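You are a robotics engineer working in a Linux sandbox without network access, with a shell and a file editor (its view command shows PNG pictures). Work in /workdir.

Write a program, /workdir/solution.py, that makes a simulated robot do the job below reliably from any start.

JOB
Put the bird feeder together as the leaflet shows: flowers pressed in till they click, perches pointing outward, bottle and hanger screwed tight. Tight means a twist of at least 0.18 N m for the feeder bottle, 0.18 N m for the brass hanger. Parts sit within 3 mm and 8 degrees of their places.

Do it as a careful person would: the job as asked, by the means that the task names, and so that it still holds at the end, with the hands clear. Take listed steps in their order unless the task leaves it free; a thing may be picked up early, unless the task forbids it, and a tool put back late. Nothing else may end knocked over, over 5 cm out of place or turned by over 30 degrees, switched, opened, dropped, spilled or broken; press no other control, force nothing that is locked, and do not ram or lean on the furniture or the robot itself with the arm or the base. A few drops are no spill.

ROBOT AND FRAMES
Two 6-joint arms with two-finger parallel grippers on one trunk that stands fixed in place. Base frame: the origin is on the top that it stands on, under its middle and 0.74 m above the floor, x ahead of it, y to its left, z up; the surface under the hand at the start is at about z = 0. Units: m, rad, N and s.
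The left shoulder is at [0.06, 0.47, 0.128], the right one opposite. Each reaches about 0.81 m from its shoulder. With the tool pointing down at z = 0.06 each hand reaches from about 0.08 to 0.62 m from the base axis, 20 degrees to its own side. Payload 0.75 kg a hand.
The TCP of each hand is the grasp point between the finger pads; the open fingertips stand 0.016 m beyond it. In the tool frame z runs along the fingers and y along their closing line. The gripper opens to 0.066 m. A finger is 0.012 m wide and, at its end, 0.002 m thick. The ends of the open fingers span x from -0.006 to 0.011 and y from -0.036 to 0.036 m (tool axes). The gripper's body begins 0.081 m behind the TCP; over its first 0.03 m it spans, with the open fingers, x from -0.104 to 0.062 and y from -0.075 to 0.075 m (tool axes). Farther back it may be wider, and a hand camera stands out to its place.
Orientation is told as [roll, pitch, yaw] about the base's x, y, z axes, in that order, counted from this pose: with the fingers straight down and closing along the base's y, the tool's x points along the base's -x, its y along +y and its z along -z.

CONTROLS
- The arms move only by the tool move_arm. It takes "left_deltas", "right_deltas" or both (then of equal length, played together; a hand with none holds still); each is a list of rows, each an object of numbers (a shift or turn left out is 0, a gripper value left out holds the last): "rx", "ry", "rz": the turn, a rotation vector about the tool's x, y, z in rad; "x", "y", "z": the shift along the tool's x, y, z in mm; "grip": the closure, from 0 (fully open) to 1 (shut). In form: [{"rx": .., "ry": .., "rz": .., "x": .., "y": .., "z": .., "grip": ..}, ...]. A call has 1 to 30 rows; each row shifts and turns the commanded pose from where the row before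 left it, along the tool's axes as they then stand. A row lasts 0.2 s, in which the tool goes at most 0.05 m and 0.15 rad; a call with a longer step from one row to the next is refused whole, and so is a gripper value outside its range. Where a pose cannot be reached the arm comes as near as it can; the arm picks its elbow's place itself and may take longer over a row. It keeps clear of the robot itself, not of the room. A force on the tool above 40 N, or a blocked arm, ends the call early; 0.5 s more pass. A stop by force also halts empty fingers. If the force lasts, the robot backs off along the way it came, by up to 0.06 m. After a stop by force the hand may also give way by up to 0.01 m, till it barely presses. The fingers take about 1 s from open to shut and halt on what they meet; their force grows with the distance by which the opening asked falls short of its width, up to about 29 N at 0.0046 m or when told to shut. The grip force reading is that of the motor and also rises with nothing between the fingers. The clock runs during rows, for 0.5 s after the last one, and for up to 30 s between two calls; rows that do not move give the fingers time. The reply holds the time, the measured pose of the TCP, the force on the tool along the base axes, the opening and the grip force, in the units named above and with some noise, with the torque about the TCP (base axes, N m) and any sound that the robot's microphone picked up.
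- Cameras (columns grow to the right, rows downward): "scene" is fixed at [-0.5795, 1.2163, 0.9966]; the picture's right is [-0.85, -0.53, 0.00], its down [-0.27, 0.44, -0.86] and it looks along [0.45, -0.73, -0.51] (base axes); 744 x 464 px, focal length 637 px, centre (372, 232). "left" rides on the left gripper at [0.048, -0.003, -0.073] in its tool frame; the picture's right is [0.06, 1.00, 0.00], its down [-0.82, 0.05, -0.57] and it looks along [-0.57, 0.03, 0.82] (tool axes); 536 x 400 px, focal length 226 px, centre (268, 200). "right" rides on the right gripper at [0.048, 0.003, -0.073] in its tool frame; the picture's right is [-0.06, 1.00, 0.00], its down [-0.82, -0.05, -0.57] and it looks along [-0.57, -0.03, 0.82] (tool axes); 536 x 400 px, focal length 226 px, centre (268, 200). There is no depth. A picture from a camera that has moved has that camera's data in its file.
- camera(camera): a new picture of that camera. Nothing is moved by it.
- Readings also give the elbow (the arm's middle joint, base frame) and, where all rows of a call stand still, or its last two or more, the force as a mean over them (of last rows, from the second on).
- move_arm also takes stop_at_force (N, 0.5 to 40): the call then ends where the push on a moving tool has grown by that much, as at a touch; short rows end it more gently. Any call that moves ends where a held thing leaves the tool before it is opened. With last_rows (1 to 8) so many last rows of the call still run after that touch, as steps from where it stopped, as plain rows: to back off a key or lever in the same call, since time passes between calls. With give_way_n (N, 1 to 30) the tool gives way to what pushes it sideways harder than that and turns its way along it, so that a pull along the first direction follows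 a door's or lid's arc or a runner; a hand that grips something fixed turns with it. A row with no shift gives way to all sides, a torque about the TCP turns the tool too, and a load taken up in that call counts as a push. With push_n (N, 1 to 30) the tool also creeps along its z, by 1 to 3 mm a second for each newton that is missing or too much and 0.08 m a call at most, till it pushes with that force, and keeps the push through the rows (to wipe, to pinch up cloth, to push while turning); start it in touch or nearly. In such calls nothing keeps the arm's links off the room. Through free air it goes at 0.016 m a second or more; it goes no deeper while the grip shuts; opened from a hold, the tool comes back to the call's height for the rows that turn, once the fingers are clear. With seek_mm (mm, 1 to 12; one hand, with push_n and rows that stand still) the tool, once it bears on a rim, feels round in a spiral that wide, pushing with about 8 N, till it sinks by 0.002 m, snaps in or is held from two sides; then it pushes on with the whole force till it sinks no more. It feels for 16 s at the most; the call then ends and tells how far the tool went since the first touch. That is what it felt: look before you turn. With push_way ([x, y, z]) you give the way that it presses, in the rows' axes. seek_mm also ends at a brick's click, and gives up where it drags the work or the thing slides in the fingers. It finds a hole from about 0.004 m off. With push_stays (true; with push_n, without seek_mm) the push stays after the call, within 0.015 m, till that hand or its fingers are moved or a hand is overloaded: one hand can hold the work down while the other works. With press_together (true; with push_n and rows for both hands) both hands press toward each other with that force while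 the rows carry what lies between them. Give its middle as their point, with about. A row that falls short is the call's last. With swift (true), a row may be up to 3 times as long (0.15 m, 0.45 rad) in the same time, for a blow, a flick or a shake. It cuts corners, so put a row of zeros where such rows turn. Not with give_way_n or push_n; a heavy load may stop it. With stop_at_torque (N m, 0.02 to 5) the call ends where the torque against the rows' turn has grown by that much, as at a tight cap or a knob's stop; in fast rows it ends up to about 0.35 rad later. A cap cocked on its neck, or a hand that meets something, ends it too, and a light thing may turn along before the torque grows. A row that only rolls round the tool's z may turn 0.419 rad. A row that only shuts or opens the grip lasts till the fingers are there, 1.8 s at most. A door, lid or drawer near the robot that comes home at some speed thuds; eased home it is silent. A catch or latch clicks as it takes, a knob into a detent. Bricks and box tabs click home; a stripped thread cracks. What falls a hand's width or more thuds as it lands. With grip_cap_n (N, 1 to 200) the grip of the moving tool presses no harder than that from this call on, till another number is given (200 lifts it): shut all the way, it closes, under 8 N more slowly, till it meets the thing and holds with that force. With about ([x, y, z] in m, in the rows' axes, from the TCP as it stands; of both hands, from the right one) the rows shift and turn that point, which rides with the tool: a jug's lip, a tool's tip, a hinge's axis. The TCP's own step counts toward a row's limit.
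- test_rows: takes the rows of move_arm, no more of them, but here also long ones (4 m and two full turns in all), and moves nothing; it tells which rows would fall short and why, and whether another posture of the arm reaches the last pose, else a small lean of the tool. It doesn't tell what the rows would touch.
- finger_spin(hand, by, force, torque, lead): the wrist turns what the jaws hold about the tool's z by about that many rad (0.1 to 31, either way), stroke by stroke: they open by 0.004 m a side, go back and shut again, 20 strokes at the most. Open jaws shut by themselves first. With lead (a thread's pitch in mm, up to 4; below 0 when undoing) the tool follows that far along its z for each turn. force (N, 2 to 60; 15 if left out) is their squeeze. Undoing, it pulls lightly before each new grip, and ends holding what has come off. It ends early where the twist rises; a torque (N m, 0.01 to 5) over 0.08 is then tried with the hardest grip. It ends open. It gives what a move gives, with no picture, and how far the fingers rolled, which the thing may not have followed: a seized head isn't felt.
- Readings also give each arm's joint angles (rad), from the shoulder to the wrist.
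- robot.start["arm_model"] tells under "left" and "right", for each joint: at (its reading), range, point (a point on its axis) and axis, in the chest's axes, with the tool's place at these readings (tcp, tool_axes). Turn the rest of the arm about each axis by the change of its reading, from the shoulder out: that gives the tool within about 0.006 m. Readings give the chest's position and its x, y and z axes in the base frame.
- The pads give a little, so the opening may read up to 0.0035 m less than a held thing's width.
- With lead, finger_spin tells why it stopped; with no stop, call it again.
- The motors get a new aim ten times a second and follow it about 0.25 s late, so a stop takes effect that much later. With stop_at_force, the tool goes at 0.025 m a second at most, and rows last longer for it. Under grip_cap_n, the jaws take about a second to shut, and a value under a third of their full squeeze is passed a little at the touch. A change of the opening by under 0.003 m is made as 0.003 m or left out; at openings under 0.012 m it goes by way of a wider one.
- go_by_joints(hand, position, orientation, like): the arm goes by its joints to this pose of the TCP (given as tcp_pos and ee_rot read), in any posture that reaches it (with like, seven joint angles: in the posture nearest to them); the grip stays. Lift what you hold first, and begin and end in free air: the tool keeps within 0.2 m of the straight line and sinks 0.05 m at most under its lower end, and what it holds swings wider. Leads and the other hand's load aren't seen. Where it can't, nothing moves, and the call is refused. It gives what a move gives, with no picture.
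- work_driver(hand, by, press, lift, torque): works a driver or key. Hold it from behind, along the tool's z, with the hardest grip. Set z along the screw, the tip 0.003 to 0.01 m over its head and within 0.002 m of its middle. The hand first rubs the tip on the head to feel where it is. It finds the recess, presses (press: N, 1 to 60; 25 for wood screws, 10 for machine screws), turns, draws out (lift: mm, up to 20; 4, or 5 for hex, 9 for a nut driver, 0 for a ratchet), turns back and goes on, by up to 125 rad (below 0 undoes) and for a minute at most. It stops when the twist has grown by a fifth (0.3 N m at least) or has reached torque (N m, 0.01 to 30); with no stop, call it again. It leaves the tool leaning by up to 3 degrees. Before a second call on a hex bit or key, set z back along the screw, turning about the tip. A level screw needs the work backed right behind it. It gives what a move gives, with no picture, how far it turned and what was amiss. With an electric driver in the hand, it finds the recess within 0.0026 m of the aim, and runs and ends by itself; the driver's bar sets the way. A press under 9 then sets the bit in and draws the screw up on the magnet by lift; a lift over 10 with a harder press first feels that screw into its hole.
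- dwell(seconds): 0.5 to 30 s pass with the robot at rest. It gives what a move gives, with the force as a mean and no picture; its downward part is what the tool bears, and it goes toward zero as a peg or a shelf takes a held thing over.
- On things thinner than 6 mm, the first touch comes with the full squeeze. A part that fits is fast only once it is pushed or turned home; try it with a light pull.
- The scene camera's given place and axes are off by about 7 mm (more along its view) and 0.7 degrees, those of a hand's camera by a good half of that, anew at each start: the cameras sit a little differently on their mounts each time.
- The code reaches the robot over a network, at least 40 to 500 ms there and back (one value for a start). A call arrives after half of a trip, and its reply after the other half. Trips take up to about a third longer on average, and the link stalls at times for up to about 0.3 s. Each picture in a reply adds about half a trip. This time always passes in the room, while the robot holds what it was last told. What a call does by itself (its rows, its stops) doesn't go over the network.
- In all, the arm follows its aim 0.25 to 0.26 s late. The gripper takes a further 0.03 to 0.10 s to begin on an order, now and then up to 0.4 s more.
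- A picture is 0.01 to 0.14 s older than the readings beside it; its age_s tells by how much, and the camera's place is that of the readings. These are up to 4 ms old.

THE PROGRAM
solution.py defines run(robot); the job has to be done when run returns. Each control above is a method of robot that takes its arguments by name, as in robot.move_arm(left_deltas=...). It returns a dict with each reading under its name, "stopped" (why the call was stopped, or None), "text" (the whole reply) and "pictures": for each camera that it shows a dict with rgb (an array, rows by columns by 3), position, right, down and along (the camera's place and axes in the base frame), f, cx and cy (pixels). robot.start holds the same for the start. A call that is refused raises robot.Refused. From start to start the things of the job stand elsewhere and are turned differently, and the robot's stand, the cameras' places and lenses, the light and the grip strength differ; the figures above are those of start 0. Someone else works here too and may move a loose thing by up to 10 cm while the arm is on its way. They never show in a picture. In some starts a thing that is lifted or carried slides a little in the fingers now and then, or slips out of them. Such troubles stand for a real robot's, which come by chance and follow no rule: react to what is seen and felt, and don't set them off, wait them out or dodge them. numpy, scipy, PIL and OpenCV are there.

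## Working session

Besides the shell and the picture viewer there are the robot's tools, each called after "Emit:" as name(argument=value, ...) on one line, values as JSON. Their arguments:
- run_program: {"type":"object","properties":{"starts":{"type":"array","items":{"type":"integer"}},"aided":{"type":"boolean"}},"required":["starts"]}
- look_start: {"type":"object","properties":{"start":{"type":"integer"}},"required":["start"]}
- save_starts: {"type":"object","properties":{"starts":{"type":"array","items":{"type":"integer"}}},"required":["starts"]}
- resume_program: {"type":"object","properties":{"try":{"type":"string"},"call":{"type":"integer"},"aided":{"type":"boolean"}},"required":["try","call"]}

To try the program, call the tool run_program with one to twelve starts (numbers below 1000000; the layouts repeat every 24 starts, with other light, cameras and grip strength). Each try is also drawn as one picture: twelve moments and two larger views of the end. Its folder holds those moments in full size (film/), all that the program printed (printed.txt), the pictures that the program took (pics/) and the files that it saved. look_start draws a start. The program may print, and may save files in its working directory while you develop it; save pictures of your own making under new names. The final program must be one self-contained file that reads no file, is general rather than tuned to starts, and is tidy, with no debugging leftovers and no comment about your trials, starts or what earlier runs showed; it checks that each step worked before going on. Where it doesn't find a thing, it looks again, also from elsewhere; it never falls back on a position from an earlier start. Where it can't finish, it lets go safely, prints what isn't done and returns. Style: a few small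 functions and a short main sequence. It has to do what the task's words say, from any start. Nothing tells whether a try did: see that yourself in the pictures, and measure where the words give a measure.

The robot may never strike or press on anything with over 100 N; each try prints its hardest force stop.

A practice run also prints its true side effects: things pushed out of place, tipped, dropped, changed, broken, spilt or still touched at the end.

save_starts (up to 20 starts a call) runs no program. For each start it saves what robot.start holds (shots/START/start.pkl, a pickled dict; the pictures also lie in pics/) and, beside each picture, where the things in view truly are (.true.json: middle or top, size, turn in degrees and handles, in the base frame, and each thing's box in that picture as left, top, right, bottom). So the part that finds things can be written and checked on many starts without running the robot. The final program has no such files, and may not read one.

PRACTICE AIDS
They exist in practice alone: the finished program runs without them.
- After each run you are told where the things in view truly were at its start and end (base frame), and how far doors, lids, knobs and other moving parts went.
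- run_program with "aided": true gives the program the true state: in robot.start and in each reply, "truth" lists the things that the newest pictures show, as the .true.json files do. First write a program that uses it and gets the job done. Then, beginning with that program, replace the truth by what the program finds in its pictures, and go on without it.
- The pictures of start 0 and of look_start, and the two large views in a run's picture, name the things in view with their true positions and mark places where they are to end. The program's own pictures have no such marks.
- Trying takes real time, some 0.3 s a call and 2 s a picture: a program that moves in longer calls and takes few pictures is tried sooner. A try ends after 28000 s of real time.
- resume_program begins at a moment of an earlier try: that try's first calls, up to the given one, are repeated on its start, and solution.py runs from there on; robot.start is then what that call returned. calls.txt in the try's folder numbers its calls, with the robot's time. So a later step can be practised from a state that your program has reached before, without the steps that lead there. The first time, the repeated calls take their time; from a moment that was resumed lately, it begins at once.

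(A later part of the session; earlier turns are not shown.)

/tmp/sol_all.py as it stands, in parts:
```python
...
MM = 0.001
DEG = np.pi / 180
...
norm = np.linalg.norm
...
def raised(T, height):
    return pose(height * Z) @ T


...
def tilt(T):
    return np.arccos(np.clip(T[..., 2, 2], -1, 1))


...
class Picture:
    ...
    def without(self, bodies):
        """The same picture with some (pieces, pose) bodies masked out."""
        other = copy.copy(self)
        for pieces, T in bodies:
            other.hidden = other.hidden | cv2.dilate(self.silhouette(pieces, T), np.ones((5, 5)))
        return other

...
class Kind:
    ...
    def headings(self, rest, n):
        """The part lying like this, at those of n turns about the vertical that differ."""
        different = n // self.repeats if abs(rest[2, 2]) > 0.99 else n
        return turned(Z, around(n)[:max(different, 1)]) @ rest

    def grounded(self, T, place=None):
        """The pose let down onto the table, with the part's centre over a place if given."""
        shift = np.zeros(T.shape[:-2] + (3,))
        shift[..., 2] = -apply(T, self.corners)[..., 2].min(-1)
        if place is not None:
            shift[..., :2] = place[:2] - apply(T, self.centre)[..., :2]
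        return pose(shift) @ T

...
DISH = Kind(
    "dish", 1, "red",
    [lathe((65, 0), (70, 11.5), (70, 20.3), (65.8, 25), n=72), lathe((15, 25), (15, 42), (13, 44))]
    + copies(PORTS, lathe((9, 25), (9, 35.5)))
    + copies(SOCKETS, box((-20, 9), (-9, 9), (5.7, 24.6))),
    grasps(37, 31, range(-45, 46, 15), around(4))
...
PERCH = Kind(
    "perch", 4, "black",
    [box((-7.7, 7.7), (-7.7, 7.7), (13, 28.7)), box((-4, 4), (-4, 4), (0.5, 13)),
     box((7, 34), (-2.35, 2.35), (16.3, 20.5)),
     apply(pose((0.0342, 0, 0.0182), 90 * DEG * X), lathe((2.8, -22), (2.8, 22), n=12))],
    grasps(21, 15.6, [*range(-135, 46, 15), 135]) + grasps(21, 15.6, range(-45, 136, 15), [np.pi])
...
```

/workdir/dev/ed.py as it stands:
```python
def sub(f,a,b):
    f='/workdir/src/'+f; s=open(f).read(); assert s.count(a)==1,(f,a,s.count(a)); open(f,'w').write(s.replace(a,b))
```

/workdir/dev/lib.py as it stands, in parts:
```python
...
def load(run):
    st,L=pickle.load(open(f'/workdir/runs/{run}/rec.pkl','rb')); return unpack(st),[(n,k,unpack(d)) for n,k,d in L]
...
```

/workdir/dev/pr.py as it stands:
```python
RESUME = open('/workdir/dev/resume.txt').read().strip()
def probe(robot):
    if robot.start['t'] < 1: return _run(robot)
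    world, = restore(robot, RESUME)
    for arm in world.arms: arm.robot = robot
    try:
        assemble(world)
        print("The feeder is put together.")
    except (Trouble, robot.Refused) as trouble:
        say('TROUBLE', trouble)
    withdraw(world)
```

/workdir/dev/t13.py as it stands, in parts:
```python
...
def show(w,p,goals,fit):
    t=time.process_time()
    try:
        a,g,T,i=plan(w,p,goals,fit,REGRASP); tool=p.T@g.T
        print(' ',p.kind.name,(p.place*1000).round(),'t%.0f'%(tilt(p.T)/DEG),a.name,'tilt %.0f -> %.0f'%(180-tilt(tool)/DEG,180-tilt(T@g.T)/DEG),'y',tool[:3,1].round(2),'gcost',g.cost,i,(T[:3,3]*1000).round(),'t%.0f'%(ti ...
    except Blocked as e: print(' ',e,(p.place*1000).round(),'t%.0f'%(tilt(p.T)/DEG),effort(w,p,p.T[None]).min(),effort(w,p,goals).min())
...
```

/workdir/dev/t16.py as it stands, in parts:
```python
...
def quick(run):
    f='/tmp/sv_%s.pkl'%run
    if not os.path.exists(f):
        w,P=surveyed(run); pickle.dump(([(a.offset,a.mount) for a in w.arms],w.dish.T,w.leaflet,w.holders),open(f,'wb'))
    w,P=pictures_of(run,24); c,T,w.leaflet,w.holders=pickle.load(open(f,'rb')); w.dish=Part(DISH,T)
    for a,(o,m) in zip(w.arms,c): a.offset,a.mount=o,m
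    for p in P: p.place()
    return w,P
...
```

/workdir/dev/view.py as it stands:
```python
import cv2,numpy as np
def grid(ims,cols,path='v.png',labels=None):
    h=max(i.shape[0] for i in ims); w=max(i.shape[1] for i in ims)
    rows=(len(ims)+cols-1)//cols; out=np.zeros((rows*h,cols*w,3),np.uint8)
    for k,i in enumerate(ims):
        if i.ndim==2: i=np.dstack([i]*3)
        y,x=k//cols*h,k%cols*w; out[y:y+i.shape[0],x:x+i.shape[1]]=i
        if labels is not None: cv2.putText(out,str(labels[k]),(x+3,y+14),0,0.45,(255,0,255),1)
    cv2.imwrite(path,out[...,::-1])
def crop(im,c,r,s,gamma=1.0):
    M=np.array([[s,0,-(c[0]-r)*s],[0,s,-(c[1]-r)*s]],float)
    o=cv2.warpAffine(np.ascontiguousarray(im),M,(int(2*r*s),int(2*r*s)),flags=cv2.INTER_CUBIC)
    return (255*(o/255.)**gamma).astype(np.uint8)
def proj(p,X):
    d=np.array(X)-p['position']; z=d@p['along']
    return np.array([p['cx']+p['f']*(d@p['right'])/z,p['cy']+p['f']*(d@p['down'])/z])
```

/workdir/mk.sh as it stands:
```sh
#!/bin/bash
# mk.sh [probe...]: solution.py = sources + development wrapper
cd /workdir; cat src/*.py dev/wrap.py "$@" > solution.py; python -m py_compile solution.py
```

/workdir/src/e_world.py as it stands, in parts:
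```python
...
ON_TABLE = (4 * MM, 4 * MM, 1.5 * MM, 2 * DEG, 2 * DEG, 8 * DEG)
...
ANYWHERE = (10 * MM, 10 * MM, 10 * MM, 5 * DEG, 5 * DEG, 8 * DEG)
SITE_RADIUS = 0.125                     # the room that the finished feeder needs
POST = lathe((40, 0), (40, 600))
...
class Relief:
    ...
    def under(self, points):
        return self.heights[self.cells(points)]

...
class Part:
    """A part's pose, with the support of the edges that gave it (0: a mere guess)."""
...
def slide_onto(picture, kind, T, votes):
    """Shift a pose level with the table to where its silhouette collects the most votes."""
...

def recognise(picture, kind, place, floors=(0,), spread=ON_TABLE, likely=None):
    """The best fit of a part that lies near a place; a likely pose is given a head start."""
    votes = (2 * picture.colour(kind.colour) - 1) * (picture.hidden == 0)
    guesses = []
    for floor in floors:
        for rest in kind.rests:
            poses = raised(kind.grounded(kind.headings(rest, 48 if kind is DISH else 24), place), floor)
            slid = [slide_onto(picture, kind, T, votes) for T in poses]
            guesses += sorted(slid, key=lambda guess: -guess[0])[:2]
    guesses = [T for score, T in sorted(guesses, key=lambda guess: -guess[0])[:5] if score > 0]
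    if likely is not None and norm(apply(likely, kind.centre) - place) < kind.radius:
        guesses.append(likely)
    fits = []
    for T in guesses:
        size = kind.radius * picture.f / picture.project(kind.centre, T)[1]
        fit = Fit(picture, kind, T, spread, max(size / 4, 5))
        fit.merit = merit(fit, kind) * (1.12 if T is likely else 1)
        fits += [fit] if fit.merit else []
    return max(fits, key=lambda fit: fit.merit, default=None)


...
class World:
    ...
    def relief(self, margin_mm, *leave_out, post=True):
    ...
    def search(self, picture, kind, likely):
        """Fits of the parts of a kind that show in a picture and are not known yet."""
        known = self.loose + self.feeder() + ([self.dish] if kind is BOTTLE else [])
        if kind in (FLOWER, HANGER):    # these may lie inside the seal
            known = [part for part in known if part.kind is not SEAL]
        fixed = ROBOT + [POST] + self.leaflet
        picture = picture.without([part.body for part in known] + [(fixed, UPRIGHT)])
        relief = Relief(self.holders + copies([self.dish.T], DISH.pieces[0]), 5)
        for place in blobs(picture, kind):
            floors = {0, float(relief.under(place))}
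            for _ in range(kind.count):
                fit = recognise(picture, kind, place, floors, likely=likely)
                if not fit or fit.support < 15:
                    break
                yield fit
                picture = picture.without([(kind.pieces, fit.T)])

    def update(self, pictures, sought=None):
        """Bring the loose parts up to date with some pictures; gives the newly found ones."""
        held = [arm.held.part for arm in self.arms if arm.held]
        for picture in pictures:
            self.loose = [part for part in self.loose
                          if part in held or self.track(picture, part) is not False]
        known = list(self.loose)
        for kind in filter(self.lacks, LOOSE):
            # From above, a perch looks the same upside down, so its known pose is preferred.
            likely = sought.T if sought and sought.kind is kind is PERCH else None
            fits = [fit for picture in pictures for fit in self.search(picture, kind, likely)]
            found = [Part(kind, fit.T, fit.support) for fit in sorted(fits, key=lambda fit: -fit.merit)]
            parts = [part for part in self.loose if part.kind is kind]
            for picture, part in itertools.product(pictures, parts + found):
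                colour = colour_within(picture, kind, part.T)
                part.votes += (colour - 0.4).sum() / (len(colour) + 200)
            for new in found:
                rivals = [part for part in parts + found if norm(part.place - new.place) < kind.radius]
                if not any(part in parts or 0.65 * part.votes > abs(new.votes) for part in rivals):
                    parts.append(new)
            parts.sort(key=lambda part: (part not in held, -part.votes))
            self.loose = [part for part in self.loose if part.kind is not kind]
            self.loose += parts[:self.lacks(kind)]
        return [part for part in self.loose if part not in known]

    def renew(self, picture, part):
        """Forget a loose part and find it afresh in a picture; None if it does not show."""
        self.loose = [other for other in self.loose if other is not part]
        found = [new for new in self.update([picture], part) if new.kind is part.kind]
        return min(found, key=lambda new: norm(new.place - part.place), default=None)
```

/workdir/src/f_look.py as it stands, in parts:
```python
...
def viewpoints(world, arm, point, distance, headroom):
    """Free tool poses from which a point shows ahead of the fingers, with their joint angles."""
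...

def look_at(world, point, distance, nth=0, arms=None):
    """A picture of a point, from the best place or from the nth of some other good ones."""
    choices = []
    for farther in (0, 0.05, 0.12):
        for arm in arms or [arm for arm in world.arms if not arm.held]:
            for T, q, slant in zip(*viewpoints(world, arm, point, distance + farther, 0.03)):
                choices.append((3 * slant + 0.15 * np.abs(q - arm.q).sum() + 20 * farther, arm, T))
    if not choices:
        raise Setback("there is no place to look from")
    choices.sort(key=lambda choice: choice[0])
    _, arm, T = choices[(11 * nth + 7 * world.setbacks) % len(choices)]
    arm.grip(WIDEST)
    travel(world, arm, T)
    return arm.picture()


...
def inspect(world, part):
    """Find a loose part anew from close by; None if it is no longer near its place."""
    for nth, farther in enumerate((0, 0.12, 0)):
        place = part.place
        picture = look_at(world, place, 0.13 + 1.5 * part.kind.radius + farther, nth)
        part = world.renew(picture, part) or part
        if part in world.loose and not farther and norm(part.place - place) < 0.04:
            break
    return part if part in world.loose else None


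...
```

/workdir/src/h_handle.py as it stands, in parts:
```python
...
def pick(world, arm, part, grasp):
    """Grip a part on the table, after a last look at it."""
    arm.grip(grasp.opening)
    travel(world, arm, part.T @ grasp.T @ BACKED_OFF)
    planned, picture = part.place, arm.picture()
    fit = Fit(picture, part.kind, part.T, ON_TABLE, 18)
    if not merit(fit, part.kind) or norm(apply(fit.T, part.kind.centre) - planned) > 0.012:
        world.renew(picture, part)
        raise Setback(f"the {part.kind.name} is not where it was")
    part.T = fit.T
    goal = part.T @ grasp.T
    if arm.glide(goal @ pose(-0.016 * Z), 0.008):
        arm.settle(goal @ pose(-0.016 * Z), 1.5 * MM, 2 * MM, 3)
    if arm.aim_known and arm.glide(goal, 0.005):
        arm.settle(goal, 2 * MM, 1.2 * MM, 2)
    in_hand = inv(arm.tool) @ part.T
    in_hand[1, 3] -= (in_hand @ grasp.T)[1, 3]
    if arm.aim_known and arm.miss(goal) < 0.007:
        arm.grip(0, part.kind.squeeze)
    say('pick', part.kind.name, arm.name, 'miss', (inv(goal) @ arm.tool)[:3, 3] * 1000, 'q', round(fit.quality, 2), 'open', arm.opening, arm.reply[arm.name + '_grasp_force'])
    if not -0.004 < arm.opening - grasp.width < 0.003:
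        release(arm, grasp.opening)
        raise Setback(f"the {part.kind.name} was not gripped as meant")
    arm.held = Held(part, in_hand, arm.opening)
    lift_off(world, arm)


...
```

```bash
cd /workdir/dev && cat t16.py t14.py t13.py; ls ../runs | tail -60; nproc
```

```text
from t14 import *
def quick(run):
    f='/tmp/sv_%s.pkl'%run
    if not os.path.exists(f):
        w,P=surveyed(run); pickle.dump(([(a.offset,a.mount) for a in w.arms],w.dish.T,w.leaflet,w.holders),open(f,'wb'))
    w,P=pictures_of(run,24); c,T,w.leaflet,w.holders=pickle.load(open(f,'rb')); w.dish=Part(DISH,T)
    for a,(o,m) in zip(w.arms,c): a.offset,a.mount=o,m
    for p in P: p.place()
    return w,P
if __name__=='__main__':
  for run,c in (('024_start44',(.348,-.298,.019)),('008_start9',(0.396, -0.087, 0.017))):
    w,P=quick(run); c=np.array(c)
    for ip,p in enumerate(P):
        u,d=p.project(c)
        if not(d>0 and 25<u[0]<510 and 25<u[1]<375 and p.shows(u[None])[0]): continue
        out=[]
        for floors,spread in (((0,.018),ON_TABLE),((0,.0055,.018),ON_TABLE),((0,.018),(4*MM,4*MM,4*MM,5*DEG,5*DEG,8*DEG))):
            f=recognise(p,PERCH,c,floors,spread)
            if not f: out.append('-'*40); continue
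            v=0
            for q in P:
                col=colour_within(q,PERCH,f.T); v+=(col-.4).sum()/(len(col)+200)
            out.append('z%3.0f t%3.0f q%.2f m%4.0f v%5.2f'%(apply(f.T,PERCH.centre)[2]*1000,tilt(f.T)/DEG,f.quality,f.merit,v))
        s=(c-p.eye[:3,3]); print(run,ip,'d%.2f slant%3.0f'%(d,np.arccos(-s[2]/norm(s))/DEG),' | '.join(out))
from t13 import *
def surveyed(run):
    w,P=pictures_of(run,24)
    fits=list(filter(None,[w.see_dish(p) for p in P[:10]])); w.dish=Part(DISH,max(fits,key=lambda f:f.support).T)
    calibrate(w,P[:10]); calibrate(w,P); w.leaflet=find_leaflet(P); w.holders=list(find_holders(P)); w.update(P)
    return w,P
if __name__=='__main__':
    w,P=surveyed(sys.argv[1])
    for p in w.loose: print(p.kind.name,(p.place*1000).round(),round(tilt(p.T)/DEG),round(p.support),round(p.votes,2))
    w.site=choose_site(w)[0]; w.dish.T=pose(w.site)
    for p in w.loose:
        if p.kind is FLOWER: show(w,p,w.dish.T@SEATS[FLOWER],True)
from t7 import *
import time
def show(w,p,goals,fit):
    t=time.process_time()
    try:
        a,g,T,i=plan(w,p,goals,fit,REGRASP); tool=p.T@g.T
        print(' ',p.kind.name,(p.place*1000).round(),'t%.0f'%(tilt(p.T)/DEG),a.name,'tilt %.0f -> %.0f'%(180-tilt(tool)/DEG,180-tilt(T@g.T)/DEG),'y',tool[:3,1].round(2),'gcost',g.cost,i,(T[:3,3]*1000).round(),'t%.0f'%(tilt(T)/DEG),'cpu %.1f'%(time.process_time()-t),'take',effort(w,p,p.T[None]).min()); return T
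    except Blocked as e: print(' ',e,(p.place*1000).round(),'t%.0f'%(tilt(p.T)/DEG),effort(w,p,p.T[None]).min(),effort(w,p,goals).min())
def pics(w,run,ns):
    st,L=load(run); out=[]
    for n in ns:
        for i in range(n-1,0,-1):
            if L[i-1][0]!='camera' and not isinstance(L[i-1][2],str):
                for a in w.arms: a.read(L[i-1][2])
                break
        a=w.arms[L[n-1][1]['camera']=='right']; out.append(Picture(a,L[n-1][2]['pictures'][a.name]))
    return out
if __name__=='__main__':
    _,(w,)=ck('024_start52/ck_hanger0.pkl'); p=w.loose[0]
    for _ in range(3):
        T=show(w,p,w.dish.T@SEATS[HANGER],True)
        if T is None or T[2,3]>.1: break
        p.T=HANGER.settled(T[None])[0]
    _,(w,)=ck('024_start44/ck_flower3.pkl')
    print([(p.kind.name,(p.place*1000).round(),round(tilt(p.T)/DEG)) for p in w.update(pics(w,'024_start44',[199,201,203,205,207]))])
    p=[p for p in w.loose if p.kind is FLOWER][0]; print(p.T)
    show(w,p,w.dish.T@SEATS[FLOWER],True)
    for n in (26,30,47,205):
        pic,=pics(w,'024_start44',[n]); p=[p for p in w.loose if p.kind is FLOWER][0]; q=w.renew(pic,p); print(n,q and (q.place*1000,tilt(q.T)/DEG,q.support))
        if not q: w.loose.append(p)
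    print([t for t in load('024_start44')[1][204][2]['truth'] if 'flower' in t['name'] or 'seal' in t['name']])
002_start1
004_start0
005_start20
005_start4
006_start15
006_start20
006_start4
006_start9
007_start2
007_start26
007_start30
007_start6
008_start0
008_start11
008_start12
008_start13
008_start15
008_start20
008_start22
008_start3
008_start4
008_start5
008_start8
008_start9
009_start1
010_start1
010_start10
011_start0
012_start0
013_start0
014_start0
015_start0
016_start2
016_start6
017_start6
018_start1
018_start2
018_start4
019_start2
020_start28
020_start31
020_start34
021_start0
022_start2
023_start38
023_start40
023_start41
024_start44
024_start52
024_start65
2
```

```bash
cd /workdir && cp -r src src_v4 && cat dev/ed.py && cat > /tmp/e1.py <<'EOF'
import sys; sys.path.insert(0,'/workdir/dev')
from ed import sub
sub('e_world.py','''def recognise(picture, kind, place, floors=(0,), spread=ON_TABLE, likely=None):''','''def recognise(picture, kind, place, floor=0, spread=ON_TABLE, likely=None):''')
sub('e_world.py','''    for floor in floors:
        for rest in kind.rests:
            poses = raised(kind.grounded(kind.headings(rest, 48 if kind is DISH else 24), place), floor)
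            slid = [slide_onto(picture, kind, T, votes) for T in poses]
            guesses += sorted(slid, key=lambda guess: -guess[0])[:2]
''','''    for rest in kind.rests:
        poses = raised(kind.grounded(kind.headings(rest, 48 if kind is DISH else 24), place), floor)
        slid = [slide_onto(picture, kind, T, votes) for T in poses]
        guesses += sorted(slid, key=lambda guess: -guess[0])[:2]
''')
sub('e_world.py','''            floors = {0, float(relief.under(place))}
            for _ in range(kind.count):
                fit = recognise(picture, kind, place, floors, likely=likely)
                if not fit or fit.support < 15:
                    break
                yield fit
                picture = picture.without([(kind.pieces, fit.T)])
''','''            top = float(relief.under(place))
            floors = {0, top, max(top - PEG, 0) if kind is PERCH else 0}
            for _ in range(kind.count):
                fits = [recognise(picture, kind, place, floor, likely=likely) for floor in floors]
                fits = sorted((fit for fit in fits if fit and fit.support > 15), key=lambda fit: fit.merit)
                if not fits:
                    break
                yield from fits
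                picture = picture.without([(kind.pieces, fits[-1].T)])
''')
sub('e_world.py','''SITE_RADIUS = 0.125 ''','''PEG = 12.5 * MM                         # a perch may hang this far over a board's edge
SITE_RADIUS = 0.125 ''')
sub('e_world.py','''            found = [Part(kind, fit.T, fit.support) for fit in sorted(fits, key=lambda fit: -fit.merit)]
''','''            found = [Part(kind, fit.T, fit.support) for fit in fits]
''')
sub('e_world.py','''            for new in found:
                rivals''','''            for new, _ in sorted(zip(found, fits), key=lambda both: -both[0].votes ** 3 * both[1].merit):
                rivals''')
sub('e_world.py','''    def renew(self, picture, part):
        """Forget a loose part and find it afresh in a picture; None if it does not show."""''','''    def renew(self, pictures, part):
        """Forget a loose part and find it afresh in some pictures; None if it does not show."""''')
sub('e_world.py','''self.update([picture], part) if''','''self.update(pictures, part) if''')
sub('h_handle.py','''world.renew(picture, part)''','''world.renew([picture], part)''')
sub('f_look.py','''def look_at(world, point, distance, nth=0, arms=None):''','''def look_at(world, point, distance, nth=0, slant=0):''')
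sub('f_look.py','''        for arm in arms or [arm for arm in world.arms if not arm.held]:
            for T, q, slant in zip(*viewpoints(world, arm, point, distance + farther, 0.03)):
                choices.append((3 * slant + 0.15 * np.abs(q - arm.q).sum() + 20 * farther, arm, T))
''','''        for arm in [arm for arm in world.arms if not arm.held]:
            for T, q, angle in zip(*viewpoints(world, arm, point, distance + farther, 0.03)):
                cost = 3 * abs(angle - slant) + 0.15 * np.abs(q - arm.q).sum() + 20 * farther
                choices.append((cost, arm, T))
''')
sub('f_look.py','''    for nth, farther in enumerate((0, 0.12, 0)):
        place = part.place
        picture = look_at(world, place, 0.13 + 1.5 * part.kind.radius + farther, nth)
        part = world.renew(picture, part) or part
''','''    slants = (40 * DEG, 0) if part.kind is PERCH else (0,)
    for nth, farther in enumerate((0, 0.12, 0)):
        place, distance = part.place, 0.13 + 1.5 * part.kind.radius + farther
        part = world.renew([look_at(world, place, distance, nth, slant) for slant in slants], part) or part
''')
EOF
python /tmp/e1.py; grep -n "look_at(\|recognise(\|renew(" src/*.py; cat dev/t7.py; sed -n 1,40p dev/t1.py
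```

```text
def sub(f,a,b):
    f='/workdir/src/'+f; s=open(f).read(); assert s.count(a)==1,(f,a,s.count(a)); open(f,'w').write(s.replace(a,b))
src/e_world.py:111:def recognise(picture, kind, place, floor=0, spread=ON_TABLE, likely=None):
src/e_world.py:226:            rough = [recognise(picture, DISH, place, spread=ANYWHERE) for place in blobs(picture, DISH)]
src/e_world.py:257:                fits = [recognise(picture, kind, place, floor, likely=likely) for floor in floors]
src/e_world.py:289:    def renew(self, pictures, part):
src/f_look.py:70:def look_at(world, point, distance, nth=0, slant=0):
src/f_look.py:170:            yield look_at(world, world.dish.place, distance, nth)
src/f_look.py:185:        part = world.renew([look_at(world, place, distance, nth, slant) for slant in slants], part) or part
src/h_handle.py:22:        world.renew([picture], part)
src/i_fit.py:187:                view = look_at(world, apply(world.dish.T @ seat, kind.centre), 0.2, nth)
from t1 import *
from scipy.spatial import cKDTree
def state(run,ckn,n):
    _,(w,*_)=ck(f'{run}/ck_{ckn}.pkl'); st,L=load(run); base=pickle.load(open(f'/workdir/runs/{run}/fits.pkl','rb'))[0]
    for i in range(n-base,0,-1):
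        if L[i-1][0]!='camera' and not isinstance(L[i-1][2],str):
            for a in w.arms: a.read(L[i-1][2])
            break
    p=None
    if L[n-1-base][0]=='camera': a=w.arms[L[n-1-base][1]['camera']=='right']; p=Picture(a,L[n-1-base][2]['pictures'][a.name])
    return w,p
def wire(im,p,pieces,T,s,col=(0,255,255)):
    for piece in pieces:
        px,d=p.project(piece,T)
        if d.min()>.01: cv2.polylines(im,[cv2.convexHull(((px+.5)*s).astype(np.int32))],True,col,1)
if __name__=='__main__':
    ims=[]
    for run,c,n in (('016_start2','moat',191),('016_start2','bottle',173),('016_start6','bottle',149),('016_start6','bottle',145)):
        w,p=state(run,c,n); o=p.arm.other; s=1.6
        im=cv2.resize((255*(p.rgb/255.)**.55).astype(np.uint8),None,fx=s,fy=s,interpolation=cv2.INTER_CUBIC)
        wire(im,p,WRIST+finger(1,o.opening)+finger(-1,o.opening),o.tool,s); ims.append(im)
    grid(ims,2,'/workdir/v.png')
    for run,ns in (('016_start2',(106,107,142,149,153)),('016_start6',(105,106,138))):
        for n in ns:
            w,p=state(run,'bottle',n); l,r=w.arms; T=r.tool; c=w.dish.T[:3,3]
            pts=apply(T,np.array([(-.002,0,.0164),(.065,0,-.061),(.078,0,-.08),(.063,0,-.072)]))
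            print(run,n,'lean',180-tilt(T)/DEG,'r',norm((pts-c)[:,:2],axis=1)*1000,'z',pts[:,2]*1000,'gap',cKDTree(apply(T,hand_points(66))).query(apply(l.tool,hand_points(round(l.opening*1000))))[0].min()*1000)
from lib import *; from sol import *
import pickle
def ck(path, robot=None):
    u = pickle.Unpickler(open('/workdir/runs/'+path,'rb')); u.persistent_load=lambda p: robot if p[0]=='robot' else getattr(S,p[1]); return u.load()
if __name__=='__main__':
    st,L=load('014_start0'); ims=[]
    for name,n in (('held0',152),('held2',207),('held3',232),('held4',261),('held4',268),('held5',286),('held5',291),('held6',311),('held6',316),('held7',337)):
        _,(w,arm,seat)=ck(f'014_start0/ck_{name}.pkl')
        w.fitted=w.fitted[1:]
        for i in range(n-1,0,-1):
            if L[i-1][0]!='camera': arm.read(L[i-1][2]); break
        p=Picture(arm,L[n-1][2]['pictures'][arm.name]); held=arm.held; kind=held.part.kind
        fit=Fit(p,kind,p.tool@held.T,IN_FINGERS,18,p.tool@pose(PAD)); held.part.T=fit.T
        f=Fit(p.without([q.body for q in w.loose]),DISH,w.dish.T,STANDING,24,riders=w.fitted)
        if f is None: print(n,None); continue
        m=inv(f.T@seat)@fit.T; d=inv(w.dish.T)@f.T
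        print(n,round(f.quality,2),round(f.support),'dish',f.T[:3,3]*1000,rotvec(f.T)/DEG,'over',m[:3,3]*1000,rotvec(m)/DEG)
        ims.append(draw(p,[(DISH,f.T)]+[(k,f.T@T) for k,T in w.fitted],1,hidden=False))
    grid(ims[-6:],3,'/workdir/v.png')
```

```bash
cd /workdir/dev && cat sol.py | head -20; grep -n "def pictures_of" -A22 *.py | head -40; ls ../shots | head -30; cat > t17.py <<'EOF'
from t16 import *
for run in sys.argv[1:]:
    t=time.process_time()
    w,P=quick(run); t=time.process_time(); w.update(P); t=time.process_time()-t
    st,L=load(run); tr={}
    for d in [st]+[l[2] for l in L[:70] if isinstance(l[2],dict)]:
        for x in d.get('truth') or []: tr.setdefault(x['name'],x)
    print(run,'cpu %.0f'%t,len(w.loose))
    for p in w.loose:
        c=[(norm(np.array(x.get('middle') or x.get('top'))[:2]-p.place[:2]),x) for x in tr.values() if p.kind.name in x['name'] and 'holder' not in x['name']]
        e,x=min(c,key=lambda c:c[0]) if c else (9,{})
        print('   ',p.kind.name,(p.place*1000).round(),'t',round(tilt(p.T)/DEG),'votes',round(p.votes,2),'err %.1f'%(e*1000),'z',(x.get('middle') or [0,0,0])[2])
EOF
cd /workdir && ./mk.sh dev/pr.py && cd dev && (python t17.py 024_start44 024_start65 > /tmp/a.txt 2>&1 &) ; cd /workdir/dev; python t17.py 008_start9 024_start52; sleep 20; cat /tmp/a.txt
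```

```text
lib.py:58:def pictures_of(run,n=None):
lib.py-59-    r=Replay(run); w=S.World(r); P=[]
lib.py-60-    for name,k,d in r.L:
lib.py-61-        if isinstance(d,str): continue
lib.py-62-        if name=='camera':
lib.py-63-            a=w.arms[k['camera']=='right']; P.append(S.Picture(a,d['pictures'][a.name]))
lib.py-64-            if len(P)==n: break
lib.py-65-        else:
lib.py-66-            for a in w.arms: a.read(d)
lib.py-67-    return w,P
lib.py-68-def prepared(s):
lib.py-69-    w,P=pictures_of(f'008_start{s}',24); c,T,w.leaflet,w.holders=pickle.load(open(f'/tmp/cal{s}.pkl','rb')); w.dish=S.Part(S.DISH,T)
lib.py-70-    for a,(o,m) in zip(w.arms,c): a.offset,a.mount=o,m
lib.py-71-    for p in P: p.place()
lib.py-72-    return w,P
0
1
10
11
12
13
14
15
16
17
18
19
2
20
21
22
23
24
25
26
27
3
4
5
6
7
8
9
008_start9 cpu 30 12
024_start44 cpu 23 12
Traceback (most recent call last):
  File "/workdir/dev/t17.py", line 10, in <module>
    c=[(norm(np.array(x.get('middle') or x.get('top'))[:2]-p.place[:2]),x) for x in tr.values() if p.kind.name in x['name'] and 'holder' not in x['name']]
             ~~~~~~~~~~~~~~~~~~~~~~~~~~~~~~~~~~~~~~~~~^^^^
IndexError: too many indices for array: array is 0-dimensional, but 1 were indexedcat: sol.py: No such file or directory
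Traceback (most recent call last):
  File "/workdir/dev/t17.py", line 10, in <module>
    c=[(norm(np.array(x.get('middle') or x.get('top'))[:2]-p.place[:2]),x) for x in tr.values() if p.kind.name in x['name'] and 'holder' not in x['name']]
             ~~~~~~~~~~~~~~~~~~~~~~~~~~~~~~~~~~~~~~~~~^^^^
IndexError: too many indices for array: array is 0-dimensional, but 1 were indexed
```

```bash
cd /workdir/dev && ls; python -c "
from lib import *
st,L=load('024_start44'); print(st['truth'][:6])"; ls ../shots/9 ../shots/9/pics; head -c 600 ../shots/9/pics/*scene.true.json
```

```text
cal.pkl
cap.py
cu.py
drift.py
drift2.py
drift3.py
ed.py
evs.py
fing.py
fing2.py
fitdish.py
fitparts.py
fr.py
kin.py
kin2.pkl
kin2.py
kin3.py
lagchk.py
lib.py
p1.py
p2.py
p3.py
p4.py
p5.py
p6.py
p7.py
p8.py
pk.py
plantest.py
pr.py
prep.py
probe_base.py
refit.py
rel.py
resume.txt
sc2.py
selfcol.py
show.py
sinks.py
stiff.py
t1.py
t10.py
t11.py
t12.py
t13.py
t14.py
t15.py
t16.py
t17.py
t2.py
t3.py
t4.py
t5.py
t6.py
t7.py
t8.py
t9.py
tr.py
view.py
vis0.py
wrap.py
[{'name': 'feeder dish', 'centre': [0.48, -0.007, 0.022], 'size': [0.178, 0.178, 0.044], 'yaw': -51.0, 'tilt': 0, 'foot_top_z': [0.0, 0.044]}, {'name': 'black perch', 'centre': [0.348, -0.298, 0.019], 'size': [0.045, 0.044, 0.029], 'yaw': 79.0, 'tilt': 0, 'foot_top_z': [0.005, 0.034]}, {'name': 'black perch', 'centre': [0.182, 0.092, 0.008], 'size': [0.045, 0.044, 0.029], 'yaw': 131.0, 'tilt': 26, 'foot_top_z': [-0.015, 0.031]}, {'name': 'black perch', 'centre': [0.15, -0.335, 0.008], 'size': [0.045, 0.044, 0.029], 'yaw': -91.0, 'tilt': 26, 'foot_top_z': [-0.015, 0.031]}, {'name': 'black perch', 'centre': [0.225, -0.292, 0.008], 'size': [0.045, 0.044, 0.029], 'yaw': -78.0, 'tilt': 26, 'foot_top_z': [-0.015, 0.031]}, {'name': 'white seal',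 'centre': [0.421, 0.179, 0.005], 'size': [0.048, 0.048, 0.009], 'yaw': -109.0, 'tilt': 0, 'foot_top_z': [0.0, 0.009]}]
../shots/9:
pics
start.pkl

../shots/9/pics:
000_left.json
000_left.png
000_left.true.json
000_right.json
000_right.png
000_right.true.json
000_scene.json
000_scene.png
000_scene.true.json
{"time_s": 0.0, "things": [{"name": "feeder dish", "centre": [0.445, 0.11, 0.022], "size": [0.178, 0.178, 0.044], "yaw": -179.0, "tilt": 0, "foot_top_z": [0.0, 0.044], "box": [304, 206, 352, 263]}, {"name": "black perch", "centre": [0.396, -0.087, 0.017], "size": [0.045, 0.044, 0.029], "yaw": -165.0, "tilt": 8, "foot_top_z": [-0.002, 0.035], "box": [393, 178, 416, 193]}, {"name": "black perch", "centre": [0.163, -0.031, 0.008], "size": [0.045, 0.044, 0.029], "yaw": -24.0, "tilt": 26, "foot_top_z": [-0.015, 0.031], "box": [466, 240, 490, 259]}, {"name": "black perch", "centre": [0.547, -0.169, 
```

```bash
cd /workdir/dev && cat > t17.py <<'EOF'
from t16 import *
import json,glob
for run in sys.argv[1:]:
    w,P=quick(run); t=time.process_time(); w.update(P); t=time.process_time()-t
    tr=[x for f in glob.glob('../shots/%d/pics/*.true.json'%(int(run.split('start')[1])%24)) for x in json.load(open(f))['things']]
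    print(run,'cpu %.0f'%t,len(w.loose))
    for p in w.loose:
        c=[(norm(np.array(x['centre'])[:2]-p.place[:2]),x) for x in tr if p.kind.name in x['name'] and 'holder' not in x['name']]
        e,x=min(c,key=lambda c:c[0])
        print('   ',p.kind.name,(p.place*1000).round(),'t',round(tilt(p.T)/DEG),x['tilt'],'votes',round(p.votes,2),'err %.1f'%(e*1000),'z',x['centre'][2], '<<<<' if e>.005 or abs(tilt(p.T)/DEG-x['tilt'])>10 else '')
EOF
(python t17.py 024_start44 024_start65 008_start22 > /tmp/a.txt 2>&1 &) ; python t17.py 008_start9 024_start52 008_start8; sleep 10; cat /tmp/a.txt
```

```text
008_start9 cpu 31 12
    bottle [ 61. 248.  29.] t 90 90 votes 2.03 err 5.7 z 0.029 <<<<
    moat [282. 375.  10.] t 1 0 votes 3.13 err 4.4 z 0.011 
    seal [565. 337.   4.] t 1 0 votes 3.41 err 5.6 z 0.005 <<<<
    flower [408. 252.  12.] t 0 0 votes 5.05 err 5.8 z 0.013 <<<<
    flower [260.  24.  13.] t 0 0 votes 5.01 err 6.0 z 0.013 <<<<
    flower [498. 305.  12.] t 0 0 votes 4.3 err 5.7 z 0.013 <<<<
    flower [158.  48.  12.] t 0 0 votes 3.21 err 5.9 z 0.013 <<<<
    hanger [ 185. -206.   10.] t 108 108 votes 0.62 err 5.7 z 0.009 <<<<
    perch [392. -87.  20.] t 1 8 votes 2.3 err 4.5 z 0.017 
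    perch [157. -32.   8.] t 25 26 votes 1.34 err 6.4 z 0.008 <<<<
    perch [ 541. -169.    8.] t 26 26 votes 0.33 err 6.2 z 0.008 <<<<
    perch [ 272. -291.    8.] t 26 26 votes 0.32 err 5.9 z 0.008 <<<<
024_start52 cpu 21 12
    bottle [261. 448.  29.] t 89 90 votes 2.87 err 1.9 z 0.029 
    moat [ 82. 280.  10.] t 1 0 votes 1.7 err 3.0 z 0.011 
    seal [193. 234.   5.] t 2 0 votes 3.0 err 1.8 z 0.005 
    flower [479. 149.  12.] t 0 0 votes 4.09 err 5.1 z 0.013 <<<<
    flower [472. 240.  12.] t 1 0 votes 2.88 err 4.0 z 0.013 
    flower [438. 196.  12.] t 180 180 votes 2.79 err 3.9 z 0.013 
    flower [531. 362.  13.] t 0 0 votes 1.91 err 4.0 z 0.013 
    hanger [ 206. -435.    9.] t 109 108 votes 1.47 err 2.9 z 0.009 
    perch [ 492. -186.    8.] t 26 26 votes 1.31 err 6.0 z 0.008 <<<<
    perch [ 346. -339.   15.] t 90 90 votes 1.27 err 3.6 z 0.015 
    perch [ 143. -279.   22.] t 90 90 votes 0.69 err 2.7 z 0.023 
    perch [ 445. -408.    8.] t 26 26 votes 0.66 err 3.1 z 0.008 
008_start8 cpu 15 12
    bottle [ 40. 279.  29.] t 90 90 votes 1.5 err 0.6 z 0.029 
    moat [436. 274.  11.] t 0 0 votes 1.72 err 1.0 z 0.011 
    seal [384.  -2.   7.] t 1 0 votes 2.46 err 0.5 z 0.005 
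    flower [52. 85. 12.] t 0 0 votes 2.21 err 1.0 z 0.013 
    flower [155. 276.  12.] t 0 0 votes 0.89 err 1.4 z 0.013 
    flower [368. 111.  12.] t 0 0 votes 0.89 err 1.6 z 0.013 
    flower [370. 171.  13.] t 0 0 votes 0.78 err 1.3 z 0.013 
    hanger [ 540. -195.   10.] t 108 108 votes 1.38 err 2.8 z 0.009 
    perch [ 170. -311.   22.] t 91 90 votes 1.8 err 0.5 z 0.023 
    perch [361. -74.   8.] t 26 26 votes 1.3 err 0.6 z 0.008 
    perch [  64. -302.    8.] t 26 26 votes 1.2 err 0.8 z 0.008 
    perch [ 374. -440.    8.] t 26 26 votes 0.32 err 1.2 z 0.008 
024_start44 cpu 25 12
    bottle [462. 317.  29.] t 90 90 votes 4.64 err 4.4 z 0.029 
    moat [288. 485.  10.] t 0 0 votes 1.93 err 3.9 z 0.011 
    seal [422. 182.   5.] t 1 0 votes 3.47 err 3.4 z 0.005 
    flower [301.  78.  12.] t 1 0 votes 4.52 err 1.3 z 0.013 
    flower [ 290. -112.   12.] t 0 0 votes 4.07 err 1.8 z 0.013 
    flower [423. 185.  10.] t 57 57 votes 3.74 err 1.6 z 0.009 
    flower [183. 198.  12.] t 0 0 votes 1.75 err 1.5 z 0.013 
    hanger [ 345. -420.   10.] t 108 108 votes 1.48 err 3.6 z 0.009 
    perch [ 351. -296.   20.] t 0 0 votes 1.14 err 3.7 z 0.019 
    perch [181.  94.   8.] t 27 26 votes 0.88 err 2.0 z 0.008 
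    perch [ 228. -290.    8.] t 26 26 votes 0.6 err 3.5 z 0.008 
    perch [ 154. -336.    8.] t 26 26 votes 0.56 err 3.9 z 0.008 
024_start65 cpu 23 12
    bottle [531. 367.  29.] t 89 90 votes 3.86 err 1.8 z 0.029 
    moat [190. 433.  10.] t 1 0 votes 1.51 err 1.5 z 0.011 
    seal [418. 360.   4.] t 1 0 votes 2.33 err 2.5 z 0.005 
    flower [393. 159.  13.] t 0 0 votes 5.68 err 0.7 z 0.013 
    flower [506. -63.  13.] t 1 0 votes 5.24 err 1.5 z 0.013 
    flower [500. 243.  12.] t 0 0 votes 2.71 err 1.9 z 0.013 
    flower [221. 365.  12.] t 0 0 votes 1.98 err 3.3 z 0.013 
    hanger [101. -37.  10.] t 108 108 votes 2.68 err 2.3 z 0.009 
    perch [194.  78.   8.] t 27 26 votes 2.75 err 1.3 z 0.008 
    perch [ 109. -135.    8.] t 26 26 votes 2.28 err 0.6 z 0.008 
    perch [ 366. -406.    8.] t 26 26 votes 0.45 err 0.7 z 0.008 
    perch [ 491. -234.   12.] t 166 26 votes 0.43 err 1.2 z 0.008 <<<<
Traceback (most recent call last):
  File "/workdir/dev/t17.py", line 4, in <module>
    w,P=quick(run); t=time.process_time(); w.update(P); t=time.process_time()-t
        ~~~~~^^^^^
  File "/workdir/dev/t16.py", line 5, in quick
    w,P=surveyed(run); pickle.dump(([(a.offset,a.mount) for a in w.arms],w.dish.T,w.leaflet,w.holders),open(f,'wb'))
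        ~~~~~~~~^^^^^
  File "/workdir/dev/t14.py", line 3, in surveyed
    w,P=pictures_of(run,24)
        ~~~~~~~~~~~^^^^^^^^
  File "/workdir/dev/lib.py", line 59, in pictures_of
    r=Replay(run); w=S.World(r); P=[]
  File "/workdir/dev/lib.py", line 27, in __init__
    def __init__(s,run): s.start,s.L=load(run); s.i=0
                                     ~~~~^^^^^
  File "/workdir/dev/lib.py", line 23, in load
    st,L=pickle.load(open(f'/workdir/runs/{run}/rec.pkl','rb')); return unpack(st),[(n,k,unpack(d)) for n,k,d in L]
                     ~~~~^^^^^^^^^^^^^^^^^^^^^^^^^^^^^^^^^^^^^
FileNotFoundError: [Errno 2] No such file or directory: '/workdir/runs/008_start22/rec.pkl'
```

```bash
cd /workdir && ./mk.sh dev/pr.py
```

```text
(no output)
```

Emit:
run_program(starts=[68,46,33], aided=true)

```text
start 68: the program ran to its end; ended at 2107 s after 1063 calls; force stops 0; side effects: none; picture: runs/025_start68/film.png
truly, at the start (base frame, m): feeder dish middle [0.48, -0.007, 0.022], turned -51.0 degrees; black perch middle [0.348, -0.298, 0.019], turned 79.0 degrees; black perch middle [0.182, 0.092, 0.008], turned 131.0 degrees; black perch middle [0.15, -0.335, 0.008], turned -91.0 degrees; black perch middle [0.225, -0.292, 0.008], turned -78.0 degrees; white seal middle [0.421, 0.179, 0.005], turned -109.0 degrees; green ant moat middle [0.291, 0.482, 0.011], turned -49.0 degrees; yellow flower middle [0.301, 0.077, 0.013], turned 169.0 degrees; yellow flower middle [0.289, -0.113, 0.013], turned 136.0 degrees; yellow flower middle [0.183, 0.197, 0.013], turned -86.0 degrees; yellow flower middle [0.424, 0.184, 0.009], turned 34.0 degrees; feeder bottle middle [0.463, 0.313, 0.029], turned 15.0 degrees; brass hanger middle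 [0.341, -0.421, 0.009], turned 3.0 degrees; perch holder middle [0.368, -0.229, 0.009], turned -86.0 degrees; flower holder middle [0.28, 0.21, 0.008], turned -90.0 degrees; leaflet middle [0.741, 0.021, 0.133], turned -89.0 degrees
truly, at the end (base frame, m): feeder dish middle [0.212, -0.071, 0.022], turned 56.0 degrees; black perch middle [0.291, -0.124, 0.025], turned -34.0 degrees; black perch middle [0.265, 0.008, 0.025], turned 56.0 degrees; black perch middle [0.16, -0.15, 0.025], turned -123.0 degrees; black perch middle [0.133, -0.019, 0.025], turned 147.0 degrees; white seal middle [0.212, -0.072, 0.028], turned -54.0 degrees; green ant moat middle [0.212, -0.072, 0.169], turned -6.0 degrees; yellow flower middle [0.24, -0.03, 0.039], turned -60.0 degrees; yellow flower middle [0.184, -0.113, 0.039], turned 116.0 degrees; yellow flower middle [0.171, -0.043, 0.039], turned -114.0 degrees; yellow flower middle [0.254, -0.099, 0.039], turned -37.0 degrees; feeder bottle middle [0.212, -0.071, 0.111], turned 145.0 degrees; brass hanger middle [0.212, -0.071, 0.203], turned 23.0 degrees; perch holder middle [0.368, -0.229, 0.009], turned -86.0 degrees; flower holder middle [0.28, 0.21, 0.008], turned -90.0 degrees
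Setback: the flower could not be lined up
Setback: the perch does not go down to its seat
Setback: the perch does not go down to its seat
Setback: the dish is not where it was
Setback: the dish is not where it was
Setback: the dish is not where it was
The feeder is put together.
calls 1063 pics 174 t 2106.8 cpu 196 MB 371

start 46: the program ran to its end; ended at 1985 s after 1116 calls; force stops 0; side effects: none; picture: runs/025_start46/film.png
truly, at the start (base frame, m): feeder dish middle [0.422, 0.064, 0.022], turned 169.0 degrees; black perch middle [0.064, 0.09, 0.008], turned -132.0 degrees; black perch middle [0.147, 0.102, 0.008], turned -175.0 degrees; black perch middle [0.453, -0.144, 0.008], turned 123.0 degrees; black perch middle [0.253, -0.236, 0.015], turned 167.0 degrees; white seal middle [0.243, 0.196, 0.005], turned -157.0 degrees; green ant moat middle [0.203, 0.491, 0.011], turned -83.0 degrees; yellow flower middle [0.452, 0.347, 0.013], turned 86.0 degrees; yellow flower middle [0.502, 0.304, 0.013], turned -70.0 degrees; yellow flower middle [0.327, 0.365, 0.013], turned -138.0 degrees; yellow flower middle [0.349, 0.237, 0.013], turned -2.0 degrees; feeder bottle middle [0.331, 0.525, 0.029], turned -1.0 degrees; brass hanger middle [0.098, -0.154, 0.009], turned 31.0 degrees; perch holder middle [0.28, -0.135, 0.009], turned -90.0 degrees; flower holder middle [0.23, 0.31, 0.008], turned -90.0 degrees; leaflet middle [0.671, 0.039, 0.133], turned -97.0 degrees
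truly, at the end (base frame, m): feeder dish middle [0.285, 0.047, 0.022], turned -25.0 degrees; black perch middle [0.199, 0.087, 0.025], turned 155.0 degrees; black perch middle [0.245, -0.04, 0.025], turned -115.0 degrees; black perch middle [0.371, 0.007, 0.025], turned -25.0 degrees; black perch middle [0.324, 0.133, 0.025], turned 68.0 degrees; white seal middle [0.285, 0.046, 0.028], turned 70.0 degrees; green ant moat middle [0.286, 0.047, 0.169], turned 41.0 degrees; yellow flower middle [0.306, 0.092, 0.039], turned -41.0 degrees; yellow flower middle [0.33, 0.026, 0.04], turned 139.0 degrees; yellow flower middle [0.24, 0.068, 0.039], turned -120.0 degrees; yellow flower middle [0.264, 0.002, 0.039], turned 49.0 degrees; feeder bottle middle [0.285, 0.047, 0.111], turned 73.0 degrees; brass hanger middle [0.285, 0.047, 0.203], turned 61.0 degrees; flower holder middle [0.23, 0.31, 0.008], turned -90.0 degrees; perch holder middle [0.28, -0.135, 0.009], turned -90.0 degrees
Setback: the perch does not go down to its seat
Setback: the perch does not go down to its seat
Setback: the perch does not go down to its seat
The feeder is put together.
calls 1116 pics 188 t 1985.3 cpu 199 MB 391

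start 33: the program ran to its end; ended at 1187 s after 657 calls; force stops 0; side effects: none; picture: runs/025_start33/film.png
truly, at the start (base frame, m): feeder dish middle [0.445, 0.11, 0.022], turned -179.0 degrees; black perch middle [0.396, -0.087, 0.017], turned -165.0 degrees; black perch middle [0.163, -0.031, 0.008], turned -24.0 degrees; black perch middle [0.547, -0.169, 0.008], turned 179.0 degrees; black perch middle [0.278, -0.29, 0.008], turned 25.0 degrees; white seal middle [0.571, 0.337, 0.005], turned 70.0 degrees; green ant moat middle [0.286, 0.375, 0.011], turned -14.0 degrees; yellow flower middle [0.504, 0.305, 0.013], turned -57.0 degrees; yellow flower middle [0.164, 0.047, 0.013], turned 37.0 degrees; yellow flower middle [0.414, 0.252, 0.013], turned 157.0 degrees; yellow flower middle [0.266, 0.023, 0.013], turned -179.0 degrees; feeder bottle middle [0.066, 0.246, 0.029], turned 62.0 degrees; brass hanger middle [0.191, -0.206, 0.009], turned 10.0 degrees; perch holder middle [0.315, -0.11, 0.009], turned -96.0 degrees; flower holder middle [0.28, 0.26, 0.008], turned -90.0 degrees; leaflet middle [0.737, 0.02, 0.133], turned -91.0 degrees
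truly, at the end (base frame, m): feeder dish middle [0.306, 0.091, 0.022], turned -77.0 degrees; black perch middle [0.328, 0.0, 0.025], turned -75.0 degrees; black perch middle [0.284, 0.184, 0.025], turned 105.0 degrees; black perch middle [0.398, 0.114, 0.025], turned 14.0 degrees; black perch middle [0.214, 0.069, 0.025], turned -166.0 degrees; white seal middle [0.307, 0.092, 0.028], turned 48.0 degrees; green ant moat middle [0.306, 0.092, 0.169], turned 106.0 degrees; yellow flower middle [0.355, 0.103, 0.039], turned -118.0 degrees; yellow flower middle [0.295, 0.14, 0.039], turned 36.0 degrees; yellow flower middle [0.317, 0.043, 0.039], turned 51.0 degrees; yellow flower middle [0.257, 0.08, 0.039], turned 134.0 degrees; feeder bottle middle [0.306, 0.091, 0.111], turned 29.0 degrees; brass hanger middle [0.306, 0.091, 0.203], turned -105.0 degrees; flower holder middle [0.28, 0.26, 0.008], turned -90.0 degrees
The feeder is put together.
calls 657 pics 112 t 1186.8 cpu 142 MB 291
```

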